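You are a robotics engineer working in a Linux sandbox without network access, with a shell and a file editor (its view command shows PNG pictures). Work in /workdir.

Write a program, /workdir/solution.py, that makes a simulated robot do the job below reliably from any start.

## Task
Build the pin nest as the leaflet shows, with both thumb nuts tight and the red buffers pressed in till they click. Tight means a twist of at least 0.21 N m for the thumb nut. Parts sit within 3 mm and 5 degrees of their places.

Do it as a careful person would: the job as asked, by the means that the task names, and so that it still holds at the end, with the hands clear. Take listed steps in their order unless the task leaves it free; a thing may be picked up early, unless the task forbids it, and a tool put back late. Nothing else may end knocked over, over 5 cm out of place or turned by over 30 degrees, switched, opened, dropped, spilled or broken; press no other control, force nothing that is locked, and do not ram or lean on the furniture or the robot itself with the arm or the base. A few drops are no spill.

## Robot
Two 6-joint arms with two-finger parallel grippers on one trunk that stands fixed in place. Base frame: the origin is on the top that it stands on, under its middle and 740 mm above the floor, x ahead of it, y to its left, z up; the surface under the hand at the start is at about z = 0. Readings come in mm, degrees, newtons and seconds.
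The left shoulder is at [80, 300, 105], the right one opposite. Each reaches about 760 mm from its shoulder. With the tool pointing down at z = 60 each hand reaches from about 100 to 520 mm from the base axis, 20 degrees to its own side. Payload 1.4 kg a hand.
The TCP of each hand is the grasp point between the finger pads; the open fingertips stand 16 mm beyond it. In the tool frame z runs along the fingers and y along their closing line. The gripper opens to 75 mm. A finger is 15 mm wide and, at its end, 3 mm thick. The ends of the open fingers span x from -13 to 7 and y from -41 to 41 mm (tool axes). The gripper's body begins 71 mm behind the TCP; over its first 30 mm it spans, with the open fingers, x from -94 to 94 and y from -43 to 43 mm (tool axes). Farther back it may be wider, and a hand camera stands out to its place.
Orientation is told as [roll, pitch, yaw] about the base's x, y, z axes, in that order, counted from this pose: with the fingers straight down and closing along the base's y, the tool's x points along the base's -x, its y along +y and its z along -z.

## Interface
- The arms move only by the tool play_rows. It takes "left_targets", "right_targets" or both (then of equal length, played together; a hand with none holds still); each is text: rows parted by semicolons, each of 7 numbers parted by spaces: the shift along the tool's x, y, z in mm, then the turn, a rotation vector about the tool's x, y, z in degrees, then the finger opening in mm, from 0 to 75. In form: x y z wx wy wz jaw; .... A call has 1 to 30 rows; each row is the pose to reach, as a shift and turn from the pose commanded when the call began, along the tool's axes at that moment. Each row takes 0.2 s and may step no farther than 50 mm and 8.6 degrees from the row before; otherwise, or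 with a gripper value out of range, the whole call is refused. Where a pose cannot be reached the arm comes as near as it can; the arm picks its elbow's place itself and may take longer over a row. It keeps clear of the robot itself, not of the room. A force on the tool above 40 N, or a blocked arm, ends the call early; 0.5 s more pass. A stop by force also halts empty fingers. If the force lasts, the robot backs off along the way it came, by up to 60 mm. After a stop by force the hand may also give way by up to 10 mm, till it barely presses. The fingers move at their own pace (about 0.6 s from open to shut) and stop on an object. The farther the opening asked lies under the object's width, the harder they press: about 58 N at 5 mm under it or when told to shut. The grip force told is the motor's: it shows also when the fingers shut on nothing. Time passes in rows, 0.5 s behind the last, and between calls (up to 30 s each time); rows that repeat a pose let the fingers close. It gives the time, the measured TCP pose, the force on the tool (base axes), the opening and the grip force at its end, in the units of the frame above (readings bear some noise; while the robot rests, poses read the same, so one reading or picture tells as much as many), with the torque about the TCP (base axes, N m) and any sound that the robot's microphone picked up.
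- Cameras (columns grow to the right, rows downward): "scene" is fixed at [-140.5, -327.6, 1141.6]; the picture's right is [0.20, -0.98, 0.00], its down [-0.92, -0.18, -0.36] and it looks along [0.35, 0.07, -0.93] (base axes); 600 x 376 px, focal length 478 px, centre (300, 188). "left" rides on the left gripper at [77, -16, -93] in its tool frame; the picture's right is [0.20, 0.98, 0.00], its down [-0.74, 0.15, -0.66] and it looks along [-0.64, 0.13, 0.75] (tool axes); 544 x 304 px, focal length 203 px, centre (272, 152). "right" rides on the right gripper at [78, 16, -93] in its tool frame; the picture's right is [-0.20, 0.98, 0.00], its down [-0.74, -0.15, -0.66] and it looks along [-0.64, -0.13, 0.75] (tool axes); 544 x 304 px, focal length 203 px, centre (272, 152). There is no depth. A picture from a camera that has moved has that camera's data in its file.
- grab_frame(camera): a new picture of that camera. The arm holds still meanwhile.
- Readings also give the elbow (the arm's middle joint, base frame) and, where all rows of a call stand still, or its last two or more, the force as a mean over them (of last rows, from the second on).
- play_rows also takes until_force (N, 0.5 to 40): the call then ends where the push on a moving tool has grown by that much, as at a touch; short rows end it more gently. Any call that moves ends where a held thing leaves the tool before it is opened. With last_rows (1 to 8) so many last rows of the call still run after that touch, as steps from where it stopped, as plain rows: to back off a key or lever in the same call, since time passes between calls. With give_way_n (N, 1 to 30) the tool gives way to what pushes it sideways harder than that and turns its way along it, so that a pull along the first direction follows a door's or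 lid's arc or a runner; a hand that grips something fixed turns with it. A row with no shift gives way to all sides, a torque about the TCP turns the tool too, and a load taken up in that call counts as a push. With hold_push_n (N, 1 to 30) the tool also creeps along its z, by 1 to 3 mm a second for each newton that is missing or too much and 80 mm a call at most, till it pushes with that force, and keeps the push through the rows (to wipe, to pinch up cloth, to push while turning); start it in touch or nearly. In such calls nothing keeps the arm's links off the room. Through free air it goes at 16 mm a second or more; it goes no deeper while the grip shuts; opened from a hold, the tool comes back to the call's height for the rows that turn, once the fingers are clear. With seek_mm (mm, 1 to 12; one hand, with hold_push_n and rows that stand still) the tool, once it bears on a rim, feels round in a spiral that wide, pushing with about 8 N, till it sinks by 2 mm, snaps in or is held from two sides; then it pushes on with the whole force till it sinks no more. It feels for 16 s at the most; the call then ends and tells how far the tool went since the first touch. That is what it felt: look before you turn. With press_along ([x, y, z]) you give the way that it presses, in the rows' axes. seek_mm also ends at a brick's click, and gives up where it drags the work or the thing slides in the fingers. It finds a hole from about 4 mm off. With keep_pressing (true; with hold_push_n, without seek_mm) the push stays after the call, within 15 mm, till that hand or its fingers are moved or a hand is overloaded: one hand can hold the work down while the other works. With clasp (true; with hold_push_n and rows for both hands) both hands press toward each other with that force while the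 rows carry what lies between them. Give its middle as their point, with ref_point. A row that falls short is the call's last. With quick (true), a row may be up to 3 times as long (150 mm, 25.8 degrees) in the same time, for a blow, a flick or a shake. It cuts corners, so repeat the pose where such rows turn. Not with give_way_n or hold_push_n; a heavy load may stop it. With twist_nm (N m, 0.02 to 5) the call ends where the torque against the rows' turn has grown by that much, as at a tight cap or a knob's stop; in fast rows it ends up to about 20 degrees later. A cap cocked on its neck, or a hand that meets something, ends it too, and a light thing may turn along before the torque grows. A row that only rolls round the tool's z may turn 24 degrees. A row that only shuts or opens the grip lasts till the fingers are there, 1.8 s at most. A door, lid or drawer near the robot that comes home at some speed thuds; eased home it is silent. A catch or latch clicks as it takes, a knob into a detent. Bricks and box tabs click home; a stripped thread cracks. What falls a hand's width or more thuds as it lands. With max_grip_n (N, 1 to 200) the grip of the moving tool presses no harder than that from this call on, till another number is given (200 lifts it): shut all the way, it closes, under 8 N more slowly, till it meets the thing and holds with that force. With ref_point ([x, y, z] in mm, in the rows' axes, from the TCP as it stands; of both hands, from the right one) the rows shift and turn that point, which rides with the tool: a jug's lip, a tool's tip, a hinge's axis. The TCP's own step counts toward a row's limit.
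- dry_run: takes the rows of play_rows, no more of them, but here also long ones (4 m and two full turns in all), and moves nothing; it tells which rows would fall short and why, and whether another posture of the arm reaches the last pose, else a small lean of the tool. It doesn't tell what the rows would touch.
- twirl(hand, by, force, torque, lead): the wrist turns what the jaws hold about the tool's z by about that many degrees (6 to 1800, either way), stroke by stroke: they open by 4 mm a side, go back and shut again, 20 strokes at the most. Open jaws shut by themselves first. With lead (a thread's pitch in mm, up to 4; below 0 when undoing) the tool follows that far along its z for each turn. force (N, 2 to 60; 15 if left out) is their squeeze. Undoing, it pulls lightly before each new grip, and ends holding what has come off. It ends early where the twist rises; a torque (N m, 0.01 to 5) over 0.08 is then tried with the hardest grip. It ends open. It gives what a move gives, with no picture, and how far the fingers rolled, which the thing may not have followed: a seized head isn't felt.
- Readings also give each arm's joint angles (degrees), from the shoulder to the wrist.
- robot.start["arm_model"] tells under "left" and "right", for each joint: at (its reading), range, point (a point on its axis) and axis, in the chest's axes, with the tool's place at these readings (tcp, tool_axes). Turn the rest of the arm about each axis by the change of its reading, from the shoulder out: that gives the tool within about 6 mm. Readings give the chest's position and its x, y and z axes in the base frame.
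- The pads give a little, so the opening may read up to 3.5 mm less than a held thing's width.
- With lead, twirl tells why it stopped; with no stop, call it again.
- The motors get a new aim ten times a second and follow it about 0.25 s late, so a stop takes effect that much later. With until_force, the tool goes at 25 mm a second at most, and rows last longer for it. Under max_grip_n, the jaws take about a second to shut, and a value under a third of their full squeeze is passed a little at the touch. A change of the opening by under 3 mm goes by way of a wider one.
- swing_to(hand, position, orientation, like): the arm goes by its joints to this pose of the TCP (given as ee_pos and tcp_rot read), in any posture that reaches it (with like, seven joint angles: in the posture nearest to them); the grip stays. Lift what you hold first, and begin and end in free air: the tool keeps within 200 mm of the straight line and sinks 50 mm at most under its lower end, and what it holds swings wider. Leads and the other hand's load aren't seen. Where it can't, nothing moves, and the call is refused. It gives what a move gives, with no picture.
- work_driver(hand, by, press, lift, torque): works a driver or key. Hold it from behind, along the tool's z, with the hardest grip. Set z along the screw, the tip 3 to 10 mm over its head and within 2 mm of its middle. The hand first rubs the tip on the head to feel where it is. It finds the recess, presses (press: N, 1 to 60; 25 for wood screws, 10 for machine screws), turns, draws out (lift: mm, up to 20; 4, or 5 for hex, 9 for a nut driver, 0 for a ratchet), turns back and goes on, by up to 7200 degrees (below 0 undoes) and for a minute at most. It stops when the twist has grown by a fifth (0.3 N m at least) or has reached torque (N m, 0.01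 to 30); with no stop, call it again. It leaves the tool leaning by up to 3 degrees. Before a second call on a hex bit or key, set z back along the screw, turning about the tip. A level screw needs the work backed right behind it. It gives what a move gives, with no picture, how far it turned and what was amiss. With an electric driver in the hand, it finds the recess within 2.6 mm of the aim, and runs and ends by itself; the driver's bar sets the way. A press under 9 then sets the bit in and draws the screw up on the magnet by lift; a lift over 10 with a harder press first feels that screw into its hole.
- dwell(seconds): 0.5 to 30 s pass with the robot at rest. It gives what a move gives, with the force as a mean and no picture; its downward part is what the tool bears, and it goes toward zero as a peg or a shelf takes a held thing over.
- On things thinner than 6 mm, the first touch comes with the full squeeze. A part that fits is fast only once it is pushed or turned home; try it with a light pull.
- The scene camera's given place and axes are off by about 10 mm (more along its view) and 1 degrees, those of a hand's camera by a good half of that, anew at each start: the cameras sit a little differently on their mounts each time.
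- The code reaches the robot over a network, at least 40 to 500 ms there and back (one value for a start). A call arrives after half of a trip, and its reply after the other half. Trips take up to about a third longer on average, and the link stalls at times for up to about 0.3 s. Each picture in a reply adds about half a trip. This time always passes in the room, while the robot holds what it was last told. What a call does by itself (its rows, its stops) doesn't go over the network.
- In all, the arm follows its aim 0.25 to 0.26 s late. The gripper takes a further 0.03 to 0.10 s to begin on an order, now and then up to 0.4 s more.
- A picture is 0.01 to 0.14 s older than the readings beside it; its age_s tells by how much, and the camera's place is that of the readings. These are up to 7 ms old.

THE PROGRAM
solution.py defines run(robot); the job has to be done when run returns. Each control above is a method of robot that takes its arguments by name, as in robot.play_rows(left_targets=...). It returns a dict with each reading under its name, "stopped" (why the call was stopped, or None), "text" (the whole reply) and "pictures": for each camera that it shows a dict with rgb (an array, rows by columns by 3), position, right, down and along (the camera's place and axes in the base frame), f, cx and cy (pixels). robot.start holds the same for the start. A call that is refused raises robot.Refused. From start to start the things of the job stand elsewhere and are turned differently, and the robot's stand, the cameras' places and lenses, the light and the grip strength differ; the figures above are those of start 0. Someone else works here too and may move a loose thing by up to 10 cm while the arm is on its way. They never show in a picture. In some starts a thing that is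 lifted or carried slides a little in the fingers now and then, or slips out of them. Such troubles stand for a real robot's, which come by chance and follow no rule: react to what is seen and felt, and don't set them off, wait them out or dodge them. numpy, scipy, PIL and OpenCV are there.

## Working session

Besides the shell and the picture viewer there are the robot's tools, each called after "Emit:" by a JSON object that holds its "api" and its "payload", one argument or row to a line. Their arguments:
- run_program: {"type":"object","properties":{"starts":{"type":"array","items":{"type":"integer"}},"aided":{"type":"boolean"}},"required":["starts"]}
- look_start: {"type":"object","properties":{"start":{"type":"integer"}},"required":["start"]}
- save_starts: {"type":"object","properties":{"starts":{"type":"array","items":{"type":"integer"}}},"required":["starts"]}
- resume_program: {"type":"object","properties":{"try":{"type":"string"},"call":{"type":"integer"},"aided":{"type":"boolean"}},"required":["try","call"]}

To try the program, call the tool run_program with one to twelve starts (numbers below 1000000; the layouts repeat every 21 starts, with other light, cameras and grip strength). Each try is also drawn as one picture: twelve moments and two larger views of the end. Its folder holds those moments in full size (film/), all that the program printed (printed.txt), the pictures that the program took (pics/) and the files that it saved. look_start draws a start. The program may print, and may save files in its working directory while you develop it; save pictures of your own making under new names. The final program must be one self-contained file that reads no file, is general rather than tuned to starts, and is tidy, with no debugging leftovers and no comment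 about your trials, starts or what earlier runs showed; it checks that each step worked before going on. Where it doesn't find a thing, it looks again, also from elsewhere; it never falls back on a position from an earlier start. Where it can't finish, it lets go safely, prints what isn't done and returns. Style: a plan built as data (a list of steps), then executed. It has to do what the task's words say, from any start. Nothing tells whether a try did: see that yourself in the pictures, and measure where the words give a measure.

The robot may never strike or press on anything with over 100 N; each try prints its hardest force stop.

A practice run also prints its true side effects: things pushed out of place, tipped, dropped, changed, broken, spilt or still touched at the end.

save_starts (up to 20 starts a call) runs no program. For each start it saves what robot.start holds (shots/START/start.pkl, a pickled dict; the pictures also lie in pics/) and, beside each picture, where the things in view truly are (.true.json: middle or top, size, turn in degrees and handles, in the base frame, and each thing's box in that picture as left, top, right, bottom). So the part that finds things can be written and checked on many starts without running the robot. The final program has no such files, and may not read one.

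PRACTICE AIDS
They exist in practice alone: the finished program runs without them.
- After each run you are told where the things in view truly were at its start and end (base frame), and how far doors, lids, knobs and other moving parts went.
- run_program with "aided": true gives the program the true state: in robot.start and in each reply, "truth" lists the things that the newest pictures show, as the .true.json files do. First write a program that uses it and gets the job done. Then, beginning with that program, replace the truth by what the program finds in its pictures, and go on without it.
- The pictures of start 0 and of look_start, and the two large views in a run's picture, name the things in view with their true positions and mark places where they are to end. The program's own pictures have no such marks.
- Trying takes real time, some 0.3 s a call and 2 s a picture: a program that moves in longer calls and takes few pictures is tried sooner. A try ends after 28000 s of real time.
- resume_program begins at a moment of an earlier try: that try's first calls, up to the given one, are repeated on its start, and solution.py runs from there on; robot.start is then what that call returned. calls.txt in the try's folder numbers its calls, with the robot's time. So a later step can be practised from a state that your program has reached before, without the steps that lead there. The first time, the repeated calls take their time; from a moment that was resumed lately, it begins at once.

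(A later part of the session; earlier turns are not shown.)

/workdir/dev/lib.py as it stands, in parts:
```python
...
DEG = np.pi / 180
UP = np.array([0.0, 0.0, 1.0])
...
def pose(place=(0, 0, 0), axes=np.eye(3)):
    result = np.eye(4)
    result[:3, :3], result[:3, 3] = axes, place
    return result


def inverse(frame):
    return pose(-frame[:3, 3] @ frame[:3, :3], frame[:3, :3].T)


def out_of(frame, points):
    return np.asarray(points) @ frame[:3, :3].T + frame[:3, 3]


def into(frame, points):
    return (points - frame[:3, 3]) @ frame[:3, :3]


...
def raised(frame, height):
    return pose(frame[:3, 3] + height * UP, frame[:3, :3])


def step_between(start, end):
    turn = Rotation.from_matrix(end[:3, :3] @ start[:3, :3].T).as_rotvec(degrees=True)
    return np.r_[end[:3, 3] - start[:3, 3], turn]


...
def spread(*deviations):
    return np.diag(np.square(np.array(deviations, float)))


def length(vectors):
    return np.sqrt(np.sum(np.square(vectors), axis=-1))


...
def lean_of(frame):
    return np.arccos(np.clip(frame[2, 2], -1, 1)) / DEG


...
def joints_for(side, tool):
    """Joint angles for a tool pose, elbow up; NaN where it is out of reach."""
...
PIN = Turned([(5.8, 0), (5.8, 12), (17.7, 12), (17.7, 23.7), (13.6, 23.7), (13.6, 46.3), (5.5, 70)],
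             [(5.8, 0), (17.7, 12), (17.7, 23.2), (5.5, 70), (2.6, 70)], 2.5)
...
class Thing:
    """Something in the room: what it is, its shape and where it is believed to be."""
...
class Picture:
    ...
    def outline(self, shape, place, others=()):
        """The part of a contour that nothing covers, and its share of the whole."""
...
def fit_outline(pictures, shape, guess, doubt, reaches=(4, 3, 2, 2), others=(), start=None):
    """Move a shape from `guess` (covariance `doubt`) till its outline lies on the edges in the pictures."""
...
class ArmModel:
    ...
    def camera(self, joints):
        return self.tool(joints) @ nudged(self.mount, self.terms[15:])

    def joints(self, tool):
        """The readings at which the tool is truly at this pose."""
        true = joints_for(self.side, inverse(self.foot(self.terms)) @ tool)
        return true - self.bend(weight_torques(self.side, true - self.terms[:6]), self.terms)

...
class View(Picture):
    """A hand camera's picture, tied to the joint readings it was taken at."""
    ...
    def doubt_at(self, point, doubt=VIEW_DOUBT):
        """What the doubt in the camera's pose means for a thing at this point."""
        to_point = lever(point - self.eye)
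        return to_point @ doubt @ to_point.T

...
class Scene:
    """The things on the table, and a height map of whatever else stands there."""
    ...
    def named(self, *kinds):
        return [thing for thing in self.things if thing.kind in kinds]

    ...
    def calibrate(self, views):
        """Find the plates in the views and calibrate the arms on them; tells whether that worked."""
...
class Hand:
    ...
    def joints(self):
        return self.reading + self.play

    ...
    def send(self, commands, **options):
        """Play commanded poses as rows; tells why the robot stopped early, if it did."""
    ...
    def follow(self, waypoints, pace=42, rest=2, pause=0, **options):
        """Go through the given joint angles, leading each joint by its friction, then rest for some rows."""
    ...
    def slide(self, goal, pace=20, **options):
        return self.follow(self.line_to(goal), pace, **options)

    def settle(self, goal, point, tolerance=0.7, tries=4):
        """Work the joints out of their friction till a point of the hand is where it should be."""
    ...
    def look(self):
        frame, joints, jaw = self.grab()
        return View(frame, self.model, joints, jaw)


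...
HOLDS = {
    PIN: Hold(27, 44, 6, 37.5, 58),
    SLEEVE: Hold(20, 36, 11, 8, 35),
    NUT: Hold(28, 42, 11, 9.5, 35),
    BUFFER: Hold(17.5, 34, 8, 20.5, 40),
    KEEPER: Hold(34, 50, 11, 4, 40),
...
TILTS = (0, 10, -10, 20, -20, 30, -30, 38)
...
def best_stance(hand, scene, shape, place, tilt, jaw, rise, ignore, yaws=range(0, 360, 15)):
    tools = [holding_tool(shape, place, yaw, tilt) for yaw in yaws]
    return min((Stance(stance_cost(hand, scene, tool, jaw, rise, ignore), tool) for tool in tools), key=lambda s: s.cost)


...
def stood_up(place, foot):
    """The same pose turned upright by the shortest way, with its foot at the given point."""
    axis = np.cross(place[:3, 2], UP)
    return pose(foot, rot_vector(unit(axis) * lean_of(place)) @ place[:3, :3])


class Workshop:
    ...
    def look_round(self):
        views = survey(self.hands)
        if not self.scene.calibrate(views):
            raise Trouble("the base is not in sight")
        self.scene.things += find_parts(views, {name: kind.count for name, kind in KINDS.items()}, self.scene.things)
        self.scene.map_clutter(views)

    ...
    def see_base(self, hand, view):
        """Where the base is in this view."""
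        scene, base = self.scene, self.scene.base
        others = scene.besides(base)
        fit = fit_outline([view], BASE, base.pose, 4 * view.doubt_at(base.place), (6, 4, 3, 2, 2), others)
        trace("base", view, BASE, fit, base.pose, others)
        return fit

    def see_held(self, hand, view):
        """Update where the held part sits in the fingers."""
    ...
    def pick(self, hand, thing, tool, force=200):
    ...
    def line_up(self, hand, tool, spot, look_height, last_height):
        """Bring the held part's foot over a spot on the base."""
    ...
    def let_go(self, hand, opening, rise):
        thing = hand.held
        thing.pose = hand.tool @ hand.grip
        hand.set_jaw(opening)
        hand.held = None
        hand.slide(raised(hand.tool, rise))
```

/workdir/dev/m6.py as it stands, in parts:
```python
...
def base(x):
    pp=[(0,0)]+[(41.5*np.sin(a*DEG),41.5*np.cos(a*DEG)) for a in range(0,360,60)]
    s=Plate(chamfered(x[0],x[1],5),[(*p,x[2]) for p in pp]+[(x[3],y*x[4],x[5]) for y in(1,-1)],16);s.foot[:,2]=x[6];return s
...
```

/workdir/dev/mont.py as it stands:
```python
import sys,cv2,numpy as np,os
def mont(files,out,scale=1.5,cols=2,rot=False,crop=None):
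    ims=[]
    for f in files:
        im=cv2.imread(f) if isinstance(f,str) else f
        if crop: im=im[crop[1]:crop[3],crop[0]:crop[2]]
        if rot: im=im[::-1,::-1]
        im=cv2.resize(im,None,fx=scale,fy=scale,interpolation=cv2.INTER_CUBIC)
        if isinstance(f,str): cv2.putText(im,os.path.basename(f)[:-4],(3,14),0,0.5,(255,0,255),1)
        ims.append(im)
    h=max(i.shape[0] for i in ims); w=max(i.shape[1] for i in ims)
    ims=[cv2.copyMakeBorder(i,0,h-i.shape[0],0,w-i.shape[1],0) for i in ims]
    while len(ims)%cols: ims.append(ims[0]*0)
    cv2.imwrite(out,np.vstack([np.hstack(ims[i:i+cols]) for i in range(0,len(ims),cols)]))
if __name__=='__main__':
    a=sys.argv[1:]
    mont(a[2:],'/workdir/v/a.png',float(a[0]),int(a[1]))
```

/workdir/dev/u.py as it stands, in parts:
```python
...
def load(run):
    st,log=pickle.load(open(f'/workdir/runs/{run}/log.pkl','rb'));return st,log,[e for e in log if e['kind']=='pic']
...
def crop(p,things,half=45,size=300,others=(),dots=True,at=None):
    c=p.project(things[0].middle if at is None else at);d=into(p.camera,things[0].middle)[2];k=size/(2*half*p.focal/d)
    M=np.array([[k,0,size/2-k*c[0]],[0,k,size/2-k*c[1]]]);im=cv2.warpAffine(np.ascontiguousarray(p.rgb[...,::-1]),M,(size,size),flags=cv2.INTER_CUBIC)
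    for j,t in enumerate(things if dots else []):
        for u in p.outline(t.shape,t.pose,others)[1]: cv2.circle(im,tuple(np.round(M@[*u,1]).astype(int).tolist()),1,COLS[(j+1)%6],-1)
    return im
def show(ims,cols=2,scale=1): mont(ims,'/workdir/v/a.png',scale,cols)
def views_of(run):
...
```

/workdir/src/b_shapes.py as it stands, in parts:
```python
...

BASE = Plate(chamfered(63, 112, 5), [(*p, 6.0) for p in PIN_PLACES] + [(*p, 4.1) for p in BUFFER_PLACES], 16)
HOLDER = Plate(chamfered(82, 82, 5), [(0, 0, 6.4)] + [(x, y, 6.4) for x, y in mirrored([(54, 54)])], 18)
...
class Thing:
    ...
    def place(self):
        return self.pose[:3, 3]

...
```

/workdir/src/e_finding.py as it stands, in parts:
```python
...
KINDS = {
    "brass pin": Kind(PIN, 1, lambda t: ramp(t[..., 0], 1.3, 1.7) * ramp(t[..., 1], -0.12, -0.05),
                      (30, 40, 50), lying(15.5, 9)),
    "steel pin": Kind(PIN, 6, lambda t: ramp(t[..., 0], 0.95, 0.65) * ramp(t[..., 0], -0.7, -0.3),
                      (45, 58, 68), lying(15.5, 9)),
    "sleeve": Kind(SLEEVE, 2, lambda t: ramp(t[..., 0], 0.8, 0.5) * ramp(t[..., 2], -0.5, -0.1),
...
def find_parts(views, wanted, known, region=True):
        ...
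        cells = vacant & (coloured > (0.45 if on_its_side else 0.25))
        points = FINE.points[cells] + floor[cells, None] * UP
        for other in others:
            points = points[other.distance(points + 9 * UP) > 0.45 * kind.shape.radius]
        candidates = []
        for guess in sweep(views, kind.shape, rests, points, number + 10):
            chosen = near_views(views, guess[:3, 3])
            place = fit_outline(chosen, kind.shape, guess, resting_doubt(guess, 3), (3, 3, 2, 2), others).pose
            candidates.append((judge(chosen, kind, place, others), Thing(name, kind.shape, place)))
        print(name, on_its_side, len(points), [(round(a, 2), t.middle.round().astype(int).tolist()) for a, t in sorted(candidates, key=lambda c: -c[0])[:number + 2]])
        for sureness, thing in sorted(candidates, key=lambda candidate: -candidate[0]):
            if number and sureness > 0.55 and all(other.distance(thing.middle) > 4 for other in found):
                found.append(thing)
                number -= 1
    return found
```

View /workdir/v/a.png

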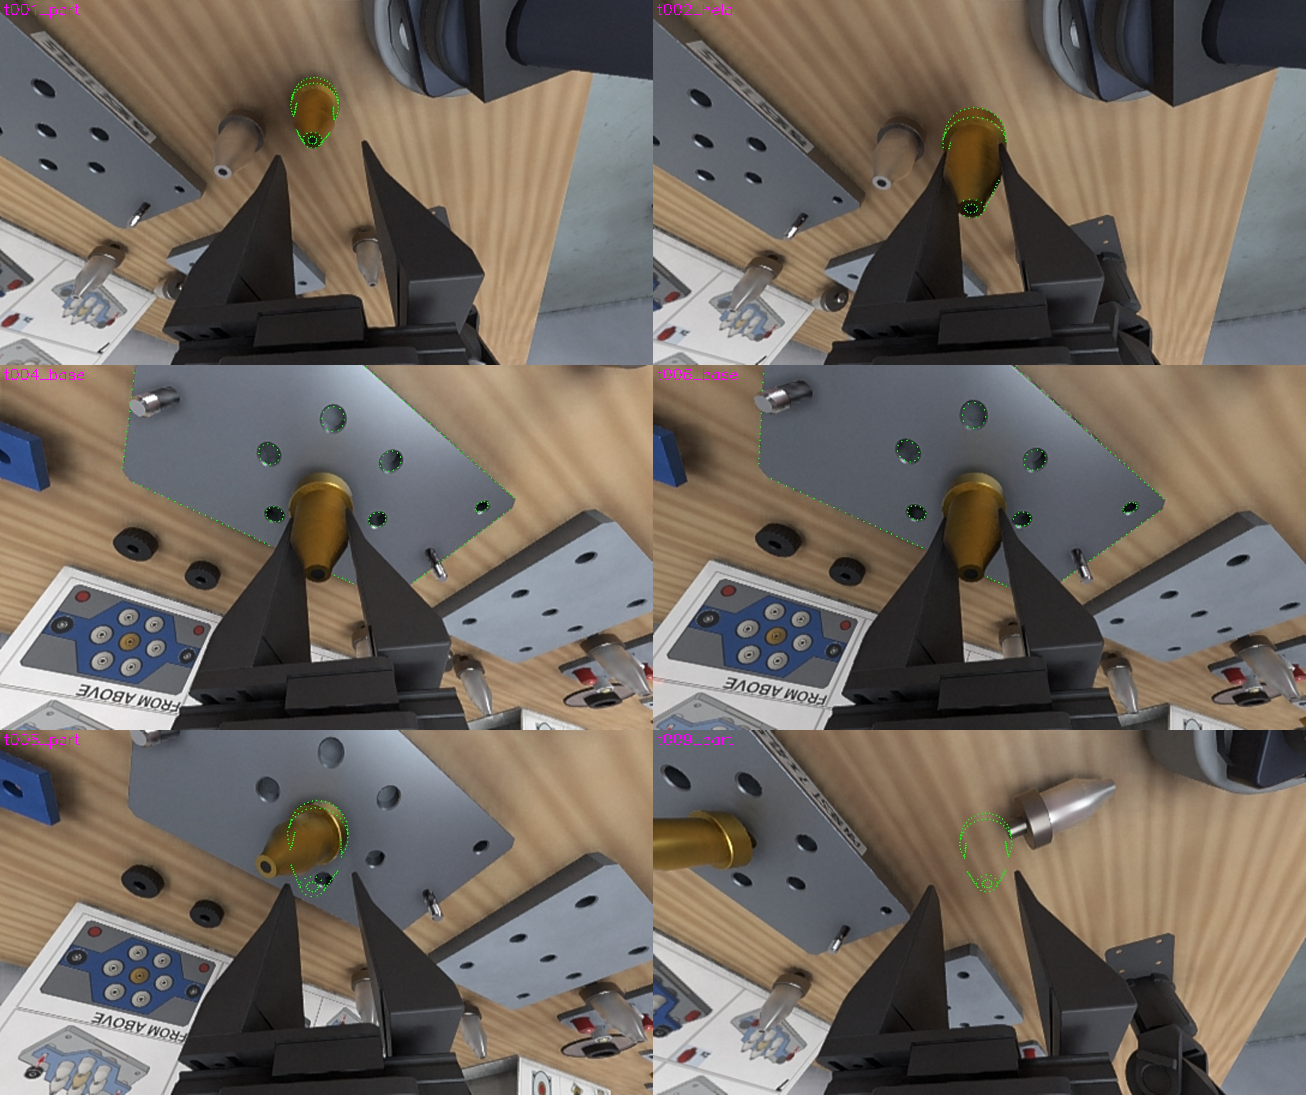

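```bash
cd /workdir && ls runs/010_start16 | head -70 | tr '\n' ' '; ls runs/010_start16/pics | head; python3 -c "
import json,glob
f=sorted(glob.glob('shots/16/pics/*scene*.true.json'))[0]
d=json.load(open(f)); 
print(json.dumps(d)[:1500])"; cat build.py; cat dev/u.py
```

```text
calls.txt film film.png pics printed.txt solution.py state0.pkl t001_part.jpg t002_held.jpg t003_held.jpg t004_base.jpg t005_held.jpg t006_base.jpg t007_base.jpg t008_part.jpg t009_part.jpg t010_held.jpg t011_held.jpg t012_base.jpg t013_held.jpg t014_base.jpg t015_base.jpg t016_part.jpg t017_part.jpg t018_held.jpg t019_held.jpg t020_base.jpg t021_held.jpg t022_base.jpg t023_base.jpg t024_part.jpg t025_part.jpg t026_held.jpg t027_held.jpg t028_base.jpg t029_held.jpg t030_base.jpg t031_base.jpg t032_part.jpg t033_part.jpg t034_held.jpg t035_held.jpg t036_base.jpg t037_held.jpg t038_base.jpg t039_base.jpg t040_part.jpg 000_left.json
000_left.png
000_right.json
000_right.png
000_scene.json
000_scene.png
005_left.json
005_left.png
007_left.json
007_left.png
{"time_s": 0.0, "things": [{"name": "brass datum pin", "centre": [102.0, 24.0, 35.0], "size": [36.0, 36.0, 70.0], "yaw": 104.0, "tilt": 0, "foot_top_z": [0.0, 70.0], "box": [242, 204, 258, 226]}, {"name": "steel nest pin", "centre": [441.0, 91.0, 35.0], "size": [36.0, 36.0, 70.0], "yaw": -100.0, "tilt": 0, "foot_top_z": [0.0, 70.0], "box": [314, 115, 327, 136]}, {"name": "steel nest pin", "centre": [126.0, 210.0, 35.0], "size": [36.0, 36.0, 70.0], "yaw": -50.0, "tilt": 0, "foot_top_z": [0.0, 70.0], "box": [200, 158, 215, 179]}, {"name": "steel nest pin", "centre": [166.0, 20.0, 35.0], "size": [36.0, 36.0, 70.0], "yaw": -60.0, "tilt": 0, "foot_top_z": [0.0, 70.0], "box": [262, 189, 277, 210]}, {"name": "steel nest pin", "centre": [426.0, 255.0, 35.0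], "size": [36.0, 36.0, 70.0], "yaw": 145.0, "tilt": 0, "foot_top_z": [0.0, 70.0], "box": [270, 91, 282, 111]}, {"name": "steel nest pin", "centre": [300.0, 329.0, 35.0], "size": [36.0, 36.0, 70.0], "yaw": -12.0, "tilt": 0, "foot_top_z": [0.0, 70.0], "box": [220, 101, 233, 122]}, {"name": "steel nest pin", "centre": [440.0, 191.0, 16.0], "size": [36.0, 36.0, 70.0], "yaw": 80.0, "tilt": 99, "foot_top_z": [-15.0, 46.0], "box": [285, 107, 303, 123]}, {"name": "keeper plate", "centre": [399.0, -312.0, 20.0], "size": [222.0, 116.0, 8.0], "yaw": -85.0, "tilt": 0, "foot_top_z": [16.0, 24.0], "box": [408, 198, 483, 250]}, {"name": "spacer sleeve", "centre": [133.0, -120.0, 6.0], "size": [20.0, 20.0, 12.0], "yaw": 61.0, "tilt": 0, "foot_top_
import glob,sys
src=''.join(open(f).read() for f in sorted(glob.glob('/workdir/src/[a-z]_*.py')))
open('/workdir/dev/lib.py','w').write(src)
if len(sys.argv)>1:
    open('/workdir/solution.py','w').write(src+''.join('\n\n'+open(f).read() for f in sys.argv[1:] if f!='final'))
from lib import *
import lib,pickle,time,sys,json,glob
from mont import mont
np.set_printoptions(precision=2,suppress=True,linewidth=190)
def load(run):
    st,log=pickle.load(open(f'/workdir/runs/{run}/log.pkl','rb'));return st,log,[e for e in log if e['kind']=='pic']
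COLS=((0,0,255),(0,255,0),(255,0,255),(255,255,0),(0,255,255),(255,128,0))
def draw(p,uvs,k=3,mask=False,r=1):
    im=p.rgb[...,::-1]
    if mask: im=np.where(p.free[...,None]>0,im,im//2+np.uint8([0,60,0]))
    im=cv2.resize(np.ascontiguousarray(im),None,fx=k,fy=k,interpolation=cv2.INTER_CUBIC)
    for j,uv in enumerate(uvs):
      for u in uv:
        if np.abs(u).max()<2000: cv2.circle(im,tuple(np.round((u+.5)*k-.5).astype(int).tolist()),r,COLS[j%len(COLS)],-1)
    return im
def crop(p,things,half=45,size=300,others=(),dots=True,at=None):
    c=p.project(things[0].middle if at is None else at);d=into(p.camera,things[0].middle)[2];k=size/(2*half*p.focal/d)
    M=np.array([[k,0,size/2-k*c[0]],[0,k,size/2-k*c[1]]]);im=cv2.warpAffine(np.ascontiguousarray(p.rgb[...,::-1]),M,(size,size),flags=cv2.INTER_CUBIC)
    for j,t in enumerate(things if dots else []):
        for u in p.outline(t.shape,t.pose,others)[1]: cv2.circle(im,tuple(np.round(M@[*u,1]).astype(int).tolist()),1,COLS[(j+1)%6],-1)
    return im
def show(ims,cols=2,scale=1): mont(ims,'/workdir/v/a.png',scale,cols)
def views_of(run):
    st,log,pics=load(run);models={};views=[]
    for h,side in SIDES.items():
        f=st['pictures'][h];m=models[h]=ArmModel(side,inverse(tool_reading(st,h))@camera_reading(f))
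        L=[e for e in pics if e['side']==h];op=[e['pic'] for e in L if e['r'][h+'_gripper_width']>74]
        ok=m.fit_mount(op if len(op)>5 else [f],75)
        for e in L:
            q=joints_for(side,camera_reading(e['pic'])@inverse(m.told_mount));lag=joints_for(side,e['cmd'])-q
            v=View(e['pic'],m,q-BACKLASH*np.tanh(lag/.2),e['r'][h+'_gripper_width']);v.truth=e['truth'];views.append(v)
    return models,views
def truth_of(views):
    o={}
    for v in views:
        for t in v.truth or []: o[(t['name'],*np.round(t['centre'][:2]))]=t
    return list(o.values())
NAMES={'nest base':('base','BASE'),'keeper plate':('keeper','KEEPER'),'pin holder':('holder','HOLDER'),'steel nest pin':('steel pin','PIN'),'brass datum pin':('brass pin','PIN'),'spacer sleeve':('sleeve','SLEEVE'),'thumb nut':('nut','NUT'),'push-in buffer':('buffer','BUFFER')}
```

```bash
cd /workdir && python3 - <<'E'
import cv2,numpy as np
a=cv2.imread('runs/010_start16/t009_part.jpg');b=cv2.imread('runs/010_start16/t004_base.jpg')
c=[cv2.resize(a[60:240,520:800],None,fx=2.3,fy=2.3,interpolation=cv2.INTER_CUBIC),cv2.resize(a[100:280,0:280],None,fx=2.3,fy=2.3,interpolation=cv2.INTER_CUBIC)]
d=[cv2.resize(b[40:220,410:690],None,fx=2.3,fy=2.3,interpolation=cv2.INTER_CUBIC),cv2.resize(b[0:180,160:440],None,fx=2.3,fy=2.3,interpolation=cv2.INTER_CUBIC)]
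cv2.imwrite('v/a.png',np.vstack([np.hstack(c),np.hstack(d)]))
E
```

```text
(no output)
```

View /workdir/v/a.png

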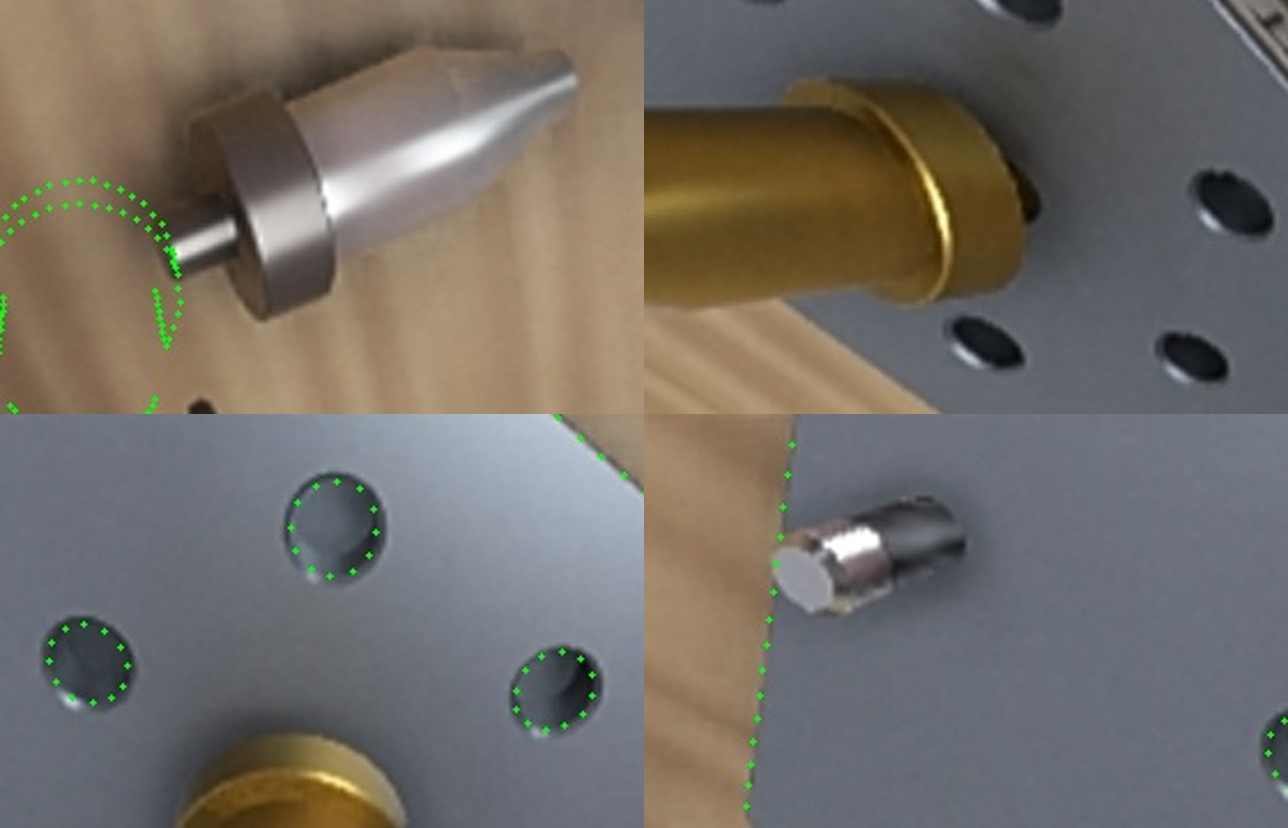

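```bash
cd /workdir && cat > exp/dbg.py <<'E'
import pickle,time,os,io,sys
np.set_printoptions(precision=2,suppress=True,linewidth=190)
TRACE=[0]
def trace(tag,view,shape,fit,guess,others):
    TRACE[0]+=1
    print('   #%d %s score %.2f seen %.2f moved'%(TRACE[0],tag,fit.score,fit.seen),step_between(guess,fit.pose))
    im=cv2.resize(np.ascontiguousarray(view.rgb[...,::-1]),None,fx=2,fy=2,interpolation=cv2.INTER_CUBIC)
    for u in view.outline(shape,fit.pose,others)[1]: cv2.circle(im,tuple(np.round(u*2+.5).astype(int).tolist()),1,(0,255,0),-1)
    cv2.imwrite('t%03d_%s.jpg'%(TRACE[0],tag),im)
class Spy:
    def __init__(s,robot,n=0): s.r,s.n,s.start,s.Refused,s.truth,s.log=robot,n,robot.start,robot.Refused,None,[]
    def __getattr__(s,name):
        f=getattr(s.r,name)
        def g(**k):
            r=f(**k);s.n+=1;s.last=r
            if name=='grab_frame': s.truth=r.get('truth')
            return r
        return g
def tell(w,kind,near=None):
    for t in w.robot.truth or []:
        if kind in t['name'] and (near is None or length(np.array(t['centre'][:2])-near[:2])<45): print('   truth',t['name'],t['centre'],t['tilt'])
def extra(reply):
    keys=('time','left_','right_','chest')
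    return ' | '.join(l for l in reply['text'].split('\n') if l.strip() and not l.startswith(keys))
def shapes(): return {k:v for k,v in globals().items() if isinstance(v,(Turned,Plate))}
def save(w,name):
    ids={id(v):k for k,v in shapes().items()};ids[id(w.robot)]='robot'
    class P(pickle.Pickler):
        def persistent_id(s,o):
            if isinstance(o,View): return ('view',id(o),o.model,o.joints,o.error,o.camera)
            if isinstance(o,Sighting): return ('tuple','Sighting',*o)
            if isinstance(o,type) and o.__name__ in globals() and globals()[o.__name__] is o: return ('class',o.__name__)
            return ids.get(id(o))
    with open(name,'wb') as f: pickle.dump(w.robot.n,f);P(f).dump(w)
    print('saved',name,'at call',w.robot.n)
def restore(robot,name):
    views={}
    class U(pickle.Unpickler):
        def persistent_load(s,k):
            if k=='robot': return spy
            if isinstance(k,str): return globals()[k]
            if k[0]=='class': return globals()[k[1]]
            if k[0]=='tuple': return globals()[k[1]](*k[2:])
            if k[1] not in views:
                v=views[k[1]]=View.__new__(View);v.model,v.joints,v.error,v.camera=k[2:]
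            return views[k[1]]
    with open(name if name[0]=='/' else '/workdir/runs/'+name,'rb') as f:
        spy=Spy(robot,pickle.load(f));return U(f).load()
E
cat > exp/e3.py <<'E'
def choose(w,kind,spot,depth,done=(),tilts=TILTS[:4]):
    S=w.scene;best=(np.inf,);shape=KINDS[kind].shape;hold=HOLDS[shape]
    for hand in w.hands:
        for tilt in tilts:
            b=best_stance(hand,S,shape,out_of(S.base.pose,spot-depth*UP),tilt,hold.width+6,60,[])
            if b.cost==np.inf: continue
            for t in S.named(kind):
                if t in done or lean_of(t.pose)>20: continue
                a=best_stance(hand,S,shape,t.place,tilt,hold.opening,hold.hover,[t])
                c=a.cost+b.cost+abs(tilt)*.5
                if c<best[0]: best=(c,hand,t,a.tool,b.tool,tilt)
    return best
def run(robot):
    w=Workshop(Spy(robot));w.look_round();S=w.scene;save(w,'s0.pkl')
    spot=np.array([0,0,16.]);c,hand,t,a,b,tilt=choose(w,'brass pin',spot,12)
    w.pick(hand,t,a);w.b=b;save(w,'s1.pkl')
    foot=w.line_up(hand,b,spot,24,3);save(w,'s2.pkl')
    view=hand.look();w.see_held(hand,view);f=w.see_base(hand,view);print('   on base',into(f.pose,t.place)-spot,lean_of(t.pose));tell(w,'brass');tell(w,'base')
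    hand.send([hand.command],hold_push_n=10,seek_mm=6);print(hand.reply['text']);print(hand.reply.keys())
    view=hand.look();w.see_held(hand,view);f=w.see_base(hand,view);print('   on base',into(f.pose,t.place)-spot,lean_of(t.pose));tell(w,'brass');tell(w,'base')
E
sed -i 's/^        print(name, on_its_side, len(points).*$//' src/e_finding.py && python3 - <<'E'
p='/workdir/src/e_finding.py';s=open(p).read().replace("others), Thing(name, kind.shape, place)))\n\n","others), Thing(name, kind.shape, place)))\n");open(p,'w').write(s)
E
python3 build.py exp/dbg.py exp/e3.py
```

```text
(no output)
```

Emit:
{"api": "run_program", "payload": {
  "starts": [16],
  "aided": true
}}

```text
start 16: the program ran to its end; ended at 154 s after 70 calls; force stops 0; side effects: nest pin is still touched; picture: runs/011_start16/film.png
truly, at the start (base frame, mm): brass datum pin middle [102.0, 24.0, 35.0], turned 104.0 degrees; steel nest pin middle [441.0, 91.0, 35.0], turned -100.0 degrees; steel nest pin middle [126.0, 210.0, 35.0], turned -50.0 degrees; steel nest pin middle [166.0, 20.0, 35.0], turned -60.0 degrees; steel nest pin middle [426.0, 255.0, 35.0], turned 145.0 degrees; steel nest pin middle [300.0, 329.0, 35.0], turned -12.0 degrees; steel nest pin middle [440.0, 191.0, 16.0], turned 80.0 degrees; keeper plate middle [399.0, -312.0, 20.0], turned -85.0 degrees; spacer sleeve middle [133.0, -120.0, 6.0], turned 61.0 degrees; thumb nut middle [446.0, -95.0, 8.0], turned -89.0 degrees; push-in buffer middle [276.0, -200.0, 15.0], turned 177.0 degrees; thumb nut middle [439.0, -150.0, 8.0], turned 90.0 degrees; push-in buffer middle [142.0, -425.0, 15.0], turned 15.0 degrees; plate rest middle [399.0, -312.0, 8.0], turned -85.0 degrees; red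 light module middle [350.0, 415.0, 15.0], turned -90.0 degrees; pin holder middle [300.0, 210.0, 9.0], turned -90.0 degrees
truly, at the end (base frame, mm): brass datum pin middle [308.0, -50.0, 42.0], turned 75.0 degrees; steel nest pin middle [441.0, 91.0, 35.0], turned -100.0 degrees; steel nest pin middle [126.0, 210.0, 35.0], turned -50.0 degrees; steel nest pin middle [166.0, 20.0, 35.0], turned -60.0 degrees; steel nest pin middle [426.0, 255.0, 35.0], turned 145.0 degrees; steel nest pin middle [300.0, 329.0, 35.0], turned -12.0 degrees; steel nest pin middle [440.0, 191.0, 16.0], turned 80.0 degrees; keeper plate middle [399.0, -312.0, 20.0], turned -85.0 degrees; spacer sleeve middle [204.0, -253.0, 6.0], turned 21.0 degrees; spacer sleeve middle [133.0, -120.0, 6.0], turned 61.0 degrees; thumb nut middle [446.0, -95.0, 8.0], turned -89.0 degrees; push-in buffer middle [276.0, -200.0, 15.0], turned 177.0 degrees; thumb nut middle [439.0, -150.0, 8.0], turned 90.0 degrees; push-in buffer middle [142.0, -425.0, 15.0], turned 15.0 degrees; nest base middle [310.0, -50.0, 24.0], turned -90.0 degrees; white light module middle [300.0, 415.0, 15.0], turned -90.0 degrees
core 0.79 seen 0.63 moved [-1.92 -0.38  1.52  0.11  0.13  0.29]
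   settle [-0.94  0.88  6.7 ] [ 0.18 -1.13 -0.03  0.38 -0.1  -0.23]
   settle [0.15 0.09 4.15] [-0.05 -0.7  -0.03  0.21 -0.1  -0.23]
   settle [-0.17 -0.27  2.17] [-0.05 -0.34 -0.04  0.21 -0.1  -0.23]
   settle [0.34 0.33 2.  ] [-0.05 -0.32 -0.04  0.05 -0.11 -0.23]
   settle [0.27 0.23 0.17] [-0.05  0.05 -0.12  0.05 -0.11 -0.23]
saved s2.pkl at call 67
   #5 held score 0.70 seen 0.65 moved [ 0.02  0.13  0.04  0.17 -0.12  0.01]
   grip [-0.29 -0.39  6.58] [-0.02 -0.03 -1.  ]
   #6 base score 0.80 seen 0.63 moved [-0.64 -0.99  1.23  0.05  0.11  0.16]
   on base [-1.5   1.02  3.35] 0.20301535808973922
   truth brass datum pin [307.0, -50.0, 57.0] 2
   truth nest base [310.0, -50.0, 24.0] 0
time: 154.2
left_ee_pos: [282.3, 383.8, 197.8]
left_tcp_rot: [-0.3, -18.7, 21.2]
left_force: [0.5, -0.3, -0.2]
left_mean force: [1.02, 0.36, 0.82]
left_ft_torque: [0.0, 0.1, -0.05]
left_gripper_width: 74.9
left_gripper_force: 0.2
left_joint angles: [-20.8, -12.7, 0.0, 98.7, 75.3, 89.8, 0.4]
left_elbow: [24.0, 285.9, 362.8]
right_ee_pos: [300.1, -37.2, 51.2]
right_tcp_rot: [-2.0, -7.8, 42.8]
right_force: [-1.4, -7.2, 3.9]
right_mean force: [0.75, 0.53, 7.14]
right_ft_torque: [-0.01, 0.08, 0.1]
right_gripper_width: 26.5
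right_gripper_force: 54.0
right_joint angles: [48.2, 22.6, 0.0, 93.4, 56.4, 92.8, 5.4]
right_elbow: [141.1, -209.1, 348.8]
right joints allow a turn about the tool's z of: [110.0, -130.0]
the right tool went since the first touch: [-1.4, 0.1, 0.6]
chest position: [0.0, -0.0, 105.1]
chest axes: [[1.0, 0.0, 0.0001], [0.0, 1.0, 0.0], [-0.0001, 0.0, 1.0]]
dict_keys(['stopped', 'text', 'time', 'left_ee_pos', 'left_tcp_rot', 'left_force', 'left_mean force', 'left_ft_torque', 'left_gripper_width', 'left_gripper_force', 'left_joint angles', 'left_elbow', 'right_ee_pos', 'right_tcp_rot', 'right_force', 'right_mean force', 'right_ft_torque', 'right_gripper_width', 'right_gripper_force', 'right_joint angles', 'right_elbow', "right joints allow a turn about the tool's z of", 'the right tool went since the first touch', 'chest position', 'chest axes', 'truth', 'pictures'])
   #7 held score 0.68 seen 0.67 moved [-0.58 -0.72  0.19 -1.05  0.7  -0.06]
   grip [-0.19 -0.34  6.34] [-0.04 -0.02 -1.  ]
   #8 base score 0.82 seen 0.60 moved [-2.08 -0.46 -0.16  0.15  0.42  0.24]
   on base [  0.59   0.93 -11.47] 2.7618829191639827
   truth brass datum pin [308.0, -50.0, 42.0] 5
   truth nest base [310.0, -50.0, 24.0] 0
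```

```bash
cd /workdir && cat > exp/e4.py <<'E'
def rel(w,hand,t,spot,tag):
    view=hand.look();g=hand.grip.copy() if hand.held else None
    if hand.held: w.see_held(hand,view)
    f=w.see_base(hand,view);print('  ',tag,'on base',into(f.pose,t.place)-spot,t.pose[:3,2]/DEG);tell(w,'brass')
    w.shots.append((tag,view.rgb,view.focal,hand.joints,hand.opening,t.pose,f.pose,w.robot.truth))
    return f
def run(robot):
    w=restore(robot,'011_start16/s2.pkl');S=w.scene;hand=w.hands[1];t=hand.held;spot=np.array([0,0,16.]);w.shots=[]
    f=rel(w,hand,t,spot,'hover')
    foot=out_of(f.pose,spot)
    goal=stood_up(t.pose,foot+[6,0,4])@inverse(hand.grip)
    hand.slide(goal,10);hand.settle(goal,hand.grip[:3,3],1.5,1)
    for d in (6,9,12,16,22,30):
        q=hand.model.joints(raised(goal,-d));st=hand.follow([q],10,rest=3)
        print(d,st,out_of(hand.tool,hand.grip[:3,3])-foot,hand.reply['right_mean force'],joints_for(-1,hand.command)-hand.reading)
        if d in (12,30): rel(w,hand,t,spot,'touch%d'%d)
    hand.slide(goal,10)
    goal=stood_up(t.pose,foot+[0,0,5])@inverse(hand.grip)
    hand.slide(goal,10);hand.settle(goal,hand.grip[:3,3],0.7,3)
    rel(w,hand,t,spot,'hover2')
    for d in (5,9,14,20,26):
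        q=hand.model.joints(raised(goal,-d));st=hand.follow([q],10,rest=3)
        print(d,st,out_of(hand.tool,hand.grip[:3,3])-foot,hand.reply['right_mean force'],joints_for(-1,hand.command)-hand.reading)
    rel(w,hand,t,spot,'in')
    w.let_go(hand,36,0);rel(w,hand,t,spot,'free')
    hand.slide(raised(hand.tool,40));rel(w,hand,t,spot,'free2')
    pickle.dump(w.shots,open('shots.pkl','wb'))
E
python3 build.py exp/dbg.py exp/e4.py
```

```text
(no output)
```

Emit:
{"api": "resume_program", "payload": {
  "try": "011_start16",
  "call": 67,
  "aided": true
}}

```text
start 16: the program ran to its end; ended at 166 s after 28 calls; force stops 0; side effects: none; picture: runs/012_start16/film.png
truly, at the start (base frame, mm): brass datum pin middle [102.0, 24.0, 35.0], turned 104.0 degrees; steel nest pin middle [441.0, 91.0, 35.0], turned -100.0 degrees; steel nest pin middle [126.0, 210.0, 35.0], turned -50.0 degrees; steel nest pin middle [166.0, 20.0, 35.0], turned -60.0 degrees; steel nest pin middle [426.0, 255.0, 35.0], turned 145.0 degrees; steel nest pin middle [300.0, 329.0, 35.0], turned -12.0 degrees; steel nest pin middle [440.0, 191.0, 16.0], turned 80.0 degrees; keeper plate middle [399.0, -312.0, 20.0], turned -85.0 degrees; spacer sleeve middle [133.0, -120.0, 6.0], turned 61.0 degrees; thumb nut middle [446.0, -95.0, 8.0], turned -89.0 degrees; push-in buffer middle [276.0, -200.0, 15.0], turned 177.0 degrees; thumb nut middle [439.0, -150.0, 8.0], turned 90.0 degrees; push-in buffer middle [142.0, -425.0, 15.0], turned 15.0 degrees; plate rest middle [399.0, -312.0, 8.0], turned -85.0 degrees; red light module middle [350.0, 415.0, 15.0], turned -90.0 degrees; pin holder middle [300.0, 210.0, 9.0], turned -90.0 degrees
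truly, at the end (base frame, mm): brass datum pin middle [310.0, -50.0, 41.0], turned 76.0 degrees; steel nest pin middle [441.0, 91.0, 35.0], turned -100.0 degrees; steel nest pin middle [126.0, 210.0, 35.0], turned -50.0 degrees; steel nest pin middle [166.0, 20.0, 35.0], turned -60.0 degrees; steel nest pin middle [426.0, 255.0, 35.0], turned 145.0 degrees; steel nest pin middle [300.0, 329.0, 35.0], turned -12.0 degrees; steel nest pin middle [440.0, 191.0, 16.0], turned 80.0 degrees; keeper plate middle [399.0, -312.0, 20.0], turned -85.0 degrees; spacer sleeve middle [204.0, -253.0, 6.0], turned 21.0 degrees; spacer sleeve middle [133.0, -120.0, 6.0], turned 61.0 degrees; thumb nut middle [446.0, -95.0, 8.0], turned -89.0 degrees; push-in buffer middle [276.0, -200.0, 15.0], turned 177.0 degrees; thumb nut middle [439.0, -150.0, 8.0], turned 90.0 degrees; push-in buffer middle [142.0, -425.0, 15.0], turned 15.0 degrees; nest base middle [310.0, -50.0, 24.0], turned -90.0 degrees; white light module middle [300.0, 415.0, 15.0], turned -90.0 degrees
07  0.06 -0.  ]
   grip [-0.65 -0.45  6.96] [-0.02 -0.02 -1.  ]
   #4 base score 0.77 seen 0.60 moved [-0.31 -0.86  0.88  0.16  0.15  0.01]
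   touch12 on base [ 6.21  0.48 -1.32] [ 0.09  0.25 57.3 ]
   truth brass datum pin [315.0, -51.0, 53.0] 1
16 None [ 6.3   0.23 -2.85] [4.25, 4.55, 9.94] [ 0.21  1.27  1.84 -2.31 -0.39 -0.44]
22 None [ 6.26  0.18 -3.38] [3.36, 3.85, 13.23] [ 0.14  2.23  2.3  -3.12 -0.54 -0.5 ]
30 None [ 6.11  0.01 -4.35] [2.28, 2.58, 18.12] [ 0.14  3.49  3.35 -4.64 -0.57 -0.61]
   #5 held score 0.69 seen 0.64 moved [ 0.01 -0.12  0.07 -0.17 -0.04 -0.  ]
   grip [-0.64 -0.45  6.88] [-0.02 -0.02 -1.  ]
   #6 base score 0.79 seen 0.60 moved [-0.47 -0.94 -1.39  0.04  0.27  0.01]
   touch30 on base [ 6.11  0.42 -1.35] [-0.89 -0.64 57.29]
   truth brass datum pin [314.0, -51.0, 53.0] 3
   settle [-3.1  -2.92  6.37] [ 0.07 -0.94 -0.06  1.2   0.1   0.12]
   settle [-0.09 -0.03 10.33] [ 0.07 -1.06 -0.92  1.39  0.16  0.12]
   settle [ 0.45  0.6  10.95] [-0.01 -1.06 -1.09  1.42  0.01  0.12]
   settle [ 0.56  0.72 12.05] [-0.01 -1.06 -1.34  1.68  0.01  0.12]
   #7 held score 0.67 seen 0.64 moved [ 0.03 -0.2   0.12 -0.14 -0.13  0.  ]
   grip [-0.53 -0.49  6.76] [-0.02 -0.02 -1.  ]
   #8 base score 0.79 seen 0.63 moved [-1.1  -1.85  2.05 -0.02  0.1   0.14]
   hover2 on base [-0.02  0.54 -7.27] [ 0.35  0.6  57.29]
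   truth brass datum pin [309.0, -50.0, 47.0] 1
5 None [-0.55 -0.42 -6.56] [1.86, 1.46, -4.85] [ 0.06 -1.91 -0.84  1.71  0.07 -0.02]
9 None [ -0.42  -0.34 -10.57] [5.47, 5.78, -1.17] [-0.01 -1.8   0.37  0.74  0.08  0.07]
14 None [ -0.46  -0.41 -12.75] [4.76, 4.78, -0.88] [-0.02 -1.57  0.73  0.24  0.09  0.69]
20 None [ -0.18  -0.06 -13.32] [5.84, 5.59, 3.0] [ 0.03 -0.98  1.2  -0.43  0.08  0.58]
26 None [  0.02   0.15 -13.84] [5.07, 5.2, 8.97] [ 0.    1.32  1.42 -0.92  0.17  0.65]
   #9 held score 0.65 seen 0.65 moved [ 0.09 -0.22 -0.24 -0.35  0.06 -0.01]
   grip [-0.61 -0.57  7.01] [-0.02 -0.02 -1.  ]
   #10 base score 0.81 seen 0.62 moved [-0.63 -1.24  0.16  0.08  0.1   0.23]
   in on base [  0.34   0.54 -12.92] [-0.43  0.1  57.29]
   truth brass datum pin [309.0, -50.0, 42.0] 2
   #11 base score 0.82 seen 0.57 moved [-0.76 -0.92  1.3   0.1   0.08  0.22]
   free on base [  0.47   0.22 -14.06] [-0.43  0.1  57.29]
   truth brass datum pin [310.0, -50.0, 41.0] 0
   #12 base score 0.85 seen 0.64 moved [-0.82 -0.48  1.72  0.02  0.09  0.22]
   free2 on base [  0.54  -0.21 -14.48] [-0.43  0.1  57.29]
   truth brass datum pin [310.0, -50.0, 41.0] 0
```

```bash
cd /workdir && cat $(ls -d runs/* | tail -1)/printed.txt | grep -v '#'
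```

```text
   grip [-0.27 -0.39  6.56] [-0.02 -0.03 -1.  ]
   hover on base [-1.51  0.99  3.37] [-0.2  -0.08 57.3 ]
   truth brass datum pin [307.0, -50.0, 57.0] 2
   settle [ 1.71  3.19 -4.64] [ 0.13  1.05 -0.46 -0.48 -0.1  -0.11]
   settle [-0.59 -0.27 -3.69] [-0.    0.6   0.05 -0.1  -0.1  -0.11]
6 None [ 6.15 -0.32 -1.13] [1.17, 0.13, 1.07] [ 0.25  0.29  0.34  0.1  -0.15 -0.22]
9 None [ 6.2  -0.27 -1.23] [2.38, 1.45, 3.62] [ 0.25  0.27  1.07 -0.75 -0.25 -0.3 ]
12 None [ 6.28 -0.19 -1.74] [4.44, 4.29, 6.96] [ 0.32  0.44  1.48 -1.74 -0.26 -0.42]
   grip [-0.65 -0.45  6.96] [-0.02 -0.02 -1.  ]
   touch12 on base [ 6.21  0.48 -1.32] [ 0.09  0.25 57.3 ]
   truth brass datum pin [315.0, -51.0, 53.0] 1
16 None [ 6.3   0.23 -2.85] [4.25, 4.55, 9.94] [ 0.21  1.27  1.84 -2.31 -0.39 -0.44]
22 None [ 6.26  0.18 -3.38] [3.36, 3.85, 13.23] [ 0.14  2.23  2.3  -3.12 -0.54 -0.5 ]
30 None [ 6.11  0.01 -4.35] [2.28, 2.58, 18.12] [ 0.14  3.49  3.35 -4.64 -0.57 -0.61]
   grip [-0.64 -0.45  6.88] [-0.02 -0.02 -1.  ]
   touch30 on base [ 6.11  0.42 -1.35] [-0.89 -0.64 57.29]
   truth brass datum pin [314.0, -51.0, 53.0] 3
   settle [-3.1  -2.92  6.37] [ 0.07 -0.94 -0.06  1.2   0.1   0.12]
   settle [-0.09 -0.03 10.33] [ 0.07 -1.06 -0.92  1.39  0.16  0.12]
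   settle [ 0.45  0.6  10.95] [-0.01 -1.06 -1.09  1.42  0.01  0.12]
   settle [ 0.56  0.72 12.05] [-0.01 -1.06 -1.34  1.68  0.01  0.12]
   grip [-0.53 -0.49  6.76] [-0.02 -0.02 -1.  ]
   hover2 on base [-0.02  0.54 -7.27] [ 0.35  0.6  57.29]
   truth brass datum pin [309.0, -50.0, 47.0] 1
5 None [-0.55 -0.42 -6.56] [1.86, 1.46, -4.85] [ 0.06 -1.91 -0.84  1.71  0.07 -0.02]
9 None [ -0.42  -0.34 -10.57] [5.47, 5.78, -1.17] [-0.01 -1.8   0.37  0.74  0.08  0.07]
14 None [ -0.46  -0.41 -12.75] [4.76, 4.78, -0.88] [-0.02 -1.57  0.73  0.24  0.09  0.69]
20 None [ -0.18  -0.06 -13.32] [5.84, 5.59, 3.0] [ 0.03 -0.98  1.2  -0.43  0.08  0.58]
26 None [  0.02   0.15 -13.84] [5.07, 5.2, 8.97] [ 0.    1.32  1.42 -0.92  0.17  0.65]
   grip [-0.61 -0.57  7.01] [-0.02 -0.02 -1.  ]
   in on base [  0.34   0.54 -12.92] [-0.43  0.1  57.29]
   truth brass datum pin [309.0, -50.0, 42.0] 2
   free on base [  0.47   0.22 -14.06] [-0.43  0.1  57.29]
   truth brass datum pin [310.0, -50.0, 41.0] 0
   free2 on base [  0.54  -0.21 -14.48] [-0.43  0.1  57.29]
   truth brass datum pin [310.0, -50.0, 41.0] 0
```

```bash
cd /workdir && sed -i 's/for p in BUFFER_PLACES\], 16)/for p in BUFFER_PLACES], 18)/' src/b_shapes.py && python3 build.py && ls dev runs && cat > dev/c1.py <<'E'
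from u import *
for run in ('005_start21','006_start22','007_start23'):
  run=glob.glob('/workdir/runs/'+run[:4]+'*')[0].split('/')[-1]
  for h in (16,18):
    lib.BASE.__init__(lib.BASE.outline,lib.BASE.holes,h)
    models,views=views_of(run);S=Scene(list(models.values()));S.calibrate(views)
    m=np.array([step_between(s.thing.pose,s.view.camera@s.relative) for s in S.sightings]);k=np.array([s.thing.kind for s in S.sightings])
    print(run,h,'err',np.std([s.view.error for s in S.sightings],0),[(n,m[k==n,2].mean().round(2)) for n in set(k)],[(t.kind,t.place[2].round(2)) for t in S.named('base','keeper','holder')])
E
cd dev && python3 c1.py
```

```text
dev:
__pycache__
fit1.pkl
fit2.pkl
geo0.py
kin.py
lib.py
m1.py
m2.py
m3.py
m4.pkl
m4.py
m5.py
m6.py
m7.py
m8.py
m9.py
mont.py
p1.py
t1.py
t10.py
t11.py
t12.py
t2.py
t3.py
t4.py
t5.py
t6.py
t7.py
t8.py
t9.py
u.py
v0.py

runs:
003_start7
004_start7
005_start16
005_start5
006_start21
006_start22
006_start23
006_start24
007_start16
008_start16
009_start16
010_start16
011_start16
012_start16
005_start5 16 err [0.45 0.48 0.21 0.12 0.08 0.11] [(np.str_('keeper'), np.float64(-0.18)), (np.str_('holder'), np.float64(-0.1)), (np.str_('base'), np.float64(0.08))] [('base', np.float64(1.24)), ('keeper', np.float64(15.44)), ('holder', np.float64(-0.68))]
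005_start5 18 err [0.44 0.49 0.21 0.11 0.08 0.11] [(np.str_('keeper'), np.float64(-0.1)), (np.str_('holder'), np.float64(-0.05)), (np.str_('base'), np.float64(0.02))] [('base', np.float64(0.1)), ('keeper', np.float64(15.96)), ('holder', np.float64(-0.07))]
006_start23 16 err [0.46 0.71 0.24 0.06 0.09 0.1 ] [(np.str_('keeper'), np.float64(-0.25)), (np.str_('holder'), np.float64(-0.13)), (np.str_('base'), np.float64(0.38))] [('base', np.float64(0.6)), ('keeper', np.float64(15.7)), ('holder', np.float64(-0.29))]
006_start23 18 err [0.44 0.67 0.19 0.06 0.09 0.1 ] [(np.str_('keeper'), np.float64(-0.07)), (np.str_('holder'), np.float64(-0.05)), (np.str_('base'), np.float64(0.07))] [('base', np.float64(0.09)), ('keeper', np.float64(15.94)), ('holder', np.float64(-0.04))]
007_start16 16 err [0.58 0.4  0.17 0.08 0.06 0.09] [(np.str_('keeper'), np.float64(-0.17)), (np.str_('base'), np.float64(0.07))] [('base', np.float64(0.41)), ('keeper', np.float64(15.6))]
007_start16 18 err [0.53 0.4  0.16 0.08 0.06 0.09] [(np.str_('keeper'), np.float64(-0.06)), (np.str_('base'), np.float64(-0.02))] [('base', np.float64(0.0)), ('keeper', np.float64(16.0))]
```

```bash
cd /workdir/dev && cat > c2.py <<'E'
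from u import *
shots=pickle.load(open('../runs/012_start16/shots.pkl','rb'))
exec(open('../exp/dbg.py').read())
class R: start=None;Refused=None
w=restore(R,'011_start16/s2.pkl');hand=w.hands[1]
ims=[]
for tag,rgb,f,q,jaw,tp,bp,truth in shots:
    v=View(dict(rgb=rgb,f=f),hand.model,q,jaw)
    pin=Thing('p',PIN,tp)
    b=fit_outline([v],BASE,raised(bp,-2),4*v.doubt_at(bp[:3,3]),(4,3,2,2,2),[pin])
    g=tp if not tag.startswith('free') else b.pose@pose((0,0,6))
    p=fit_outline([v],PIN,g,spread(3,3,3,3,3,.1),(4,3,2,2,2))
    print(tag,b.score,p.score,into(b.pose,p.pose[:3,3])-[0,0,18],(inverse(b.pose)@p.pose)[:2,2]/DEG,[(t['centre'],t['tilt']) for t in truth if 'brass' in t['name']])
    if tag.startswith('free') or tag=='touch12':
        t=Thing('p',PIN,g if tag!='touch12' else p.pose);ims+= [crop(v,[t],50,430,dots=False),crop(v,[t],50,430)]
show([ims[0],ims[2],ims[4],ims[1],ims[3],ims[5]],3)
E
python3 c2.py
```

```text
hover 0.7958156040186594 0.7069964879102104 [-1.44  1.19  3.25] [-0.2  -0.11] [([307.0, -50.0, 57.0], 2)]
touch12 0.7565613190157066 0.6795507049169466 [ 6.07  0.54 -1.29] [0.01 0.36] [([315.0, -51.0, 53.0], 1)]
touch30 0.7730810697464431 0.6763429138504613 [ 6.02  0.44 -1.16] [-1.21 -0.64] [([314.0, -51.0, 53.0], 3)]
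hover2 0.7853090494420158 0.6866128969055559 [ 0.01  0.59 -7.35] [0.29 0.57] [([309.0, -50.0, 47.0], 1)]
in 0.8005539099091997 0.6444626021225746 [  0.38   0.56 -13.01] [-0.4   0.23] [([309.0, -50.0, 42.0], 2)]
free 0.8153848147695045 0.7321666537003552 [  0.26   0.48 -12.08] [0.7  0.13] [([310.0, -50.0, 41.0], 0)]
free2 0.8432281807947345 0.7438459898973376 [  0.45   0.47 -13.15] [0.84 0.3 ] [([310.0, -50.0, 41.0], 0)]
```

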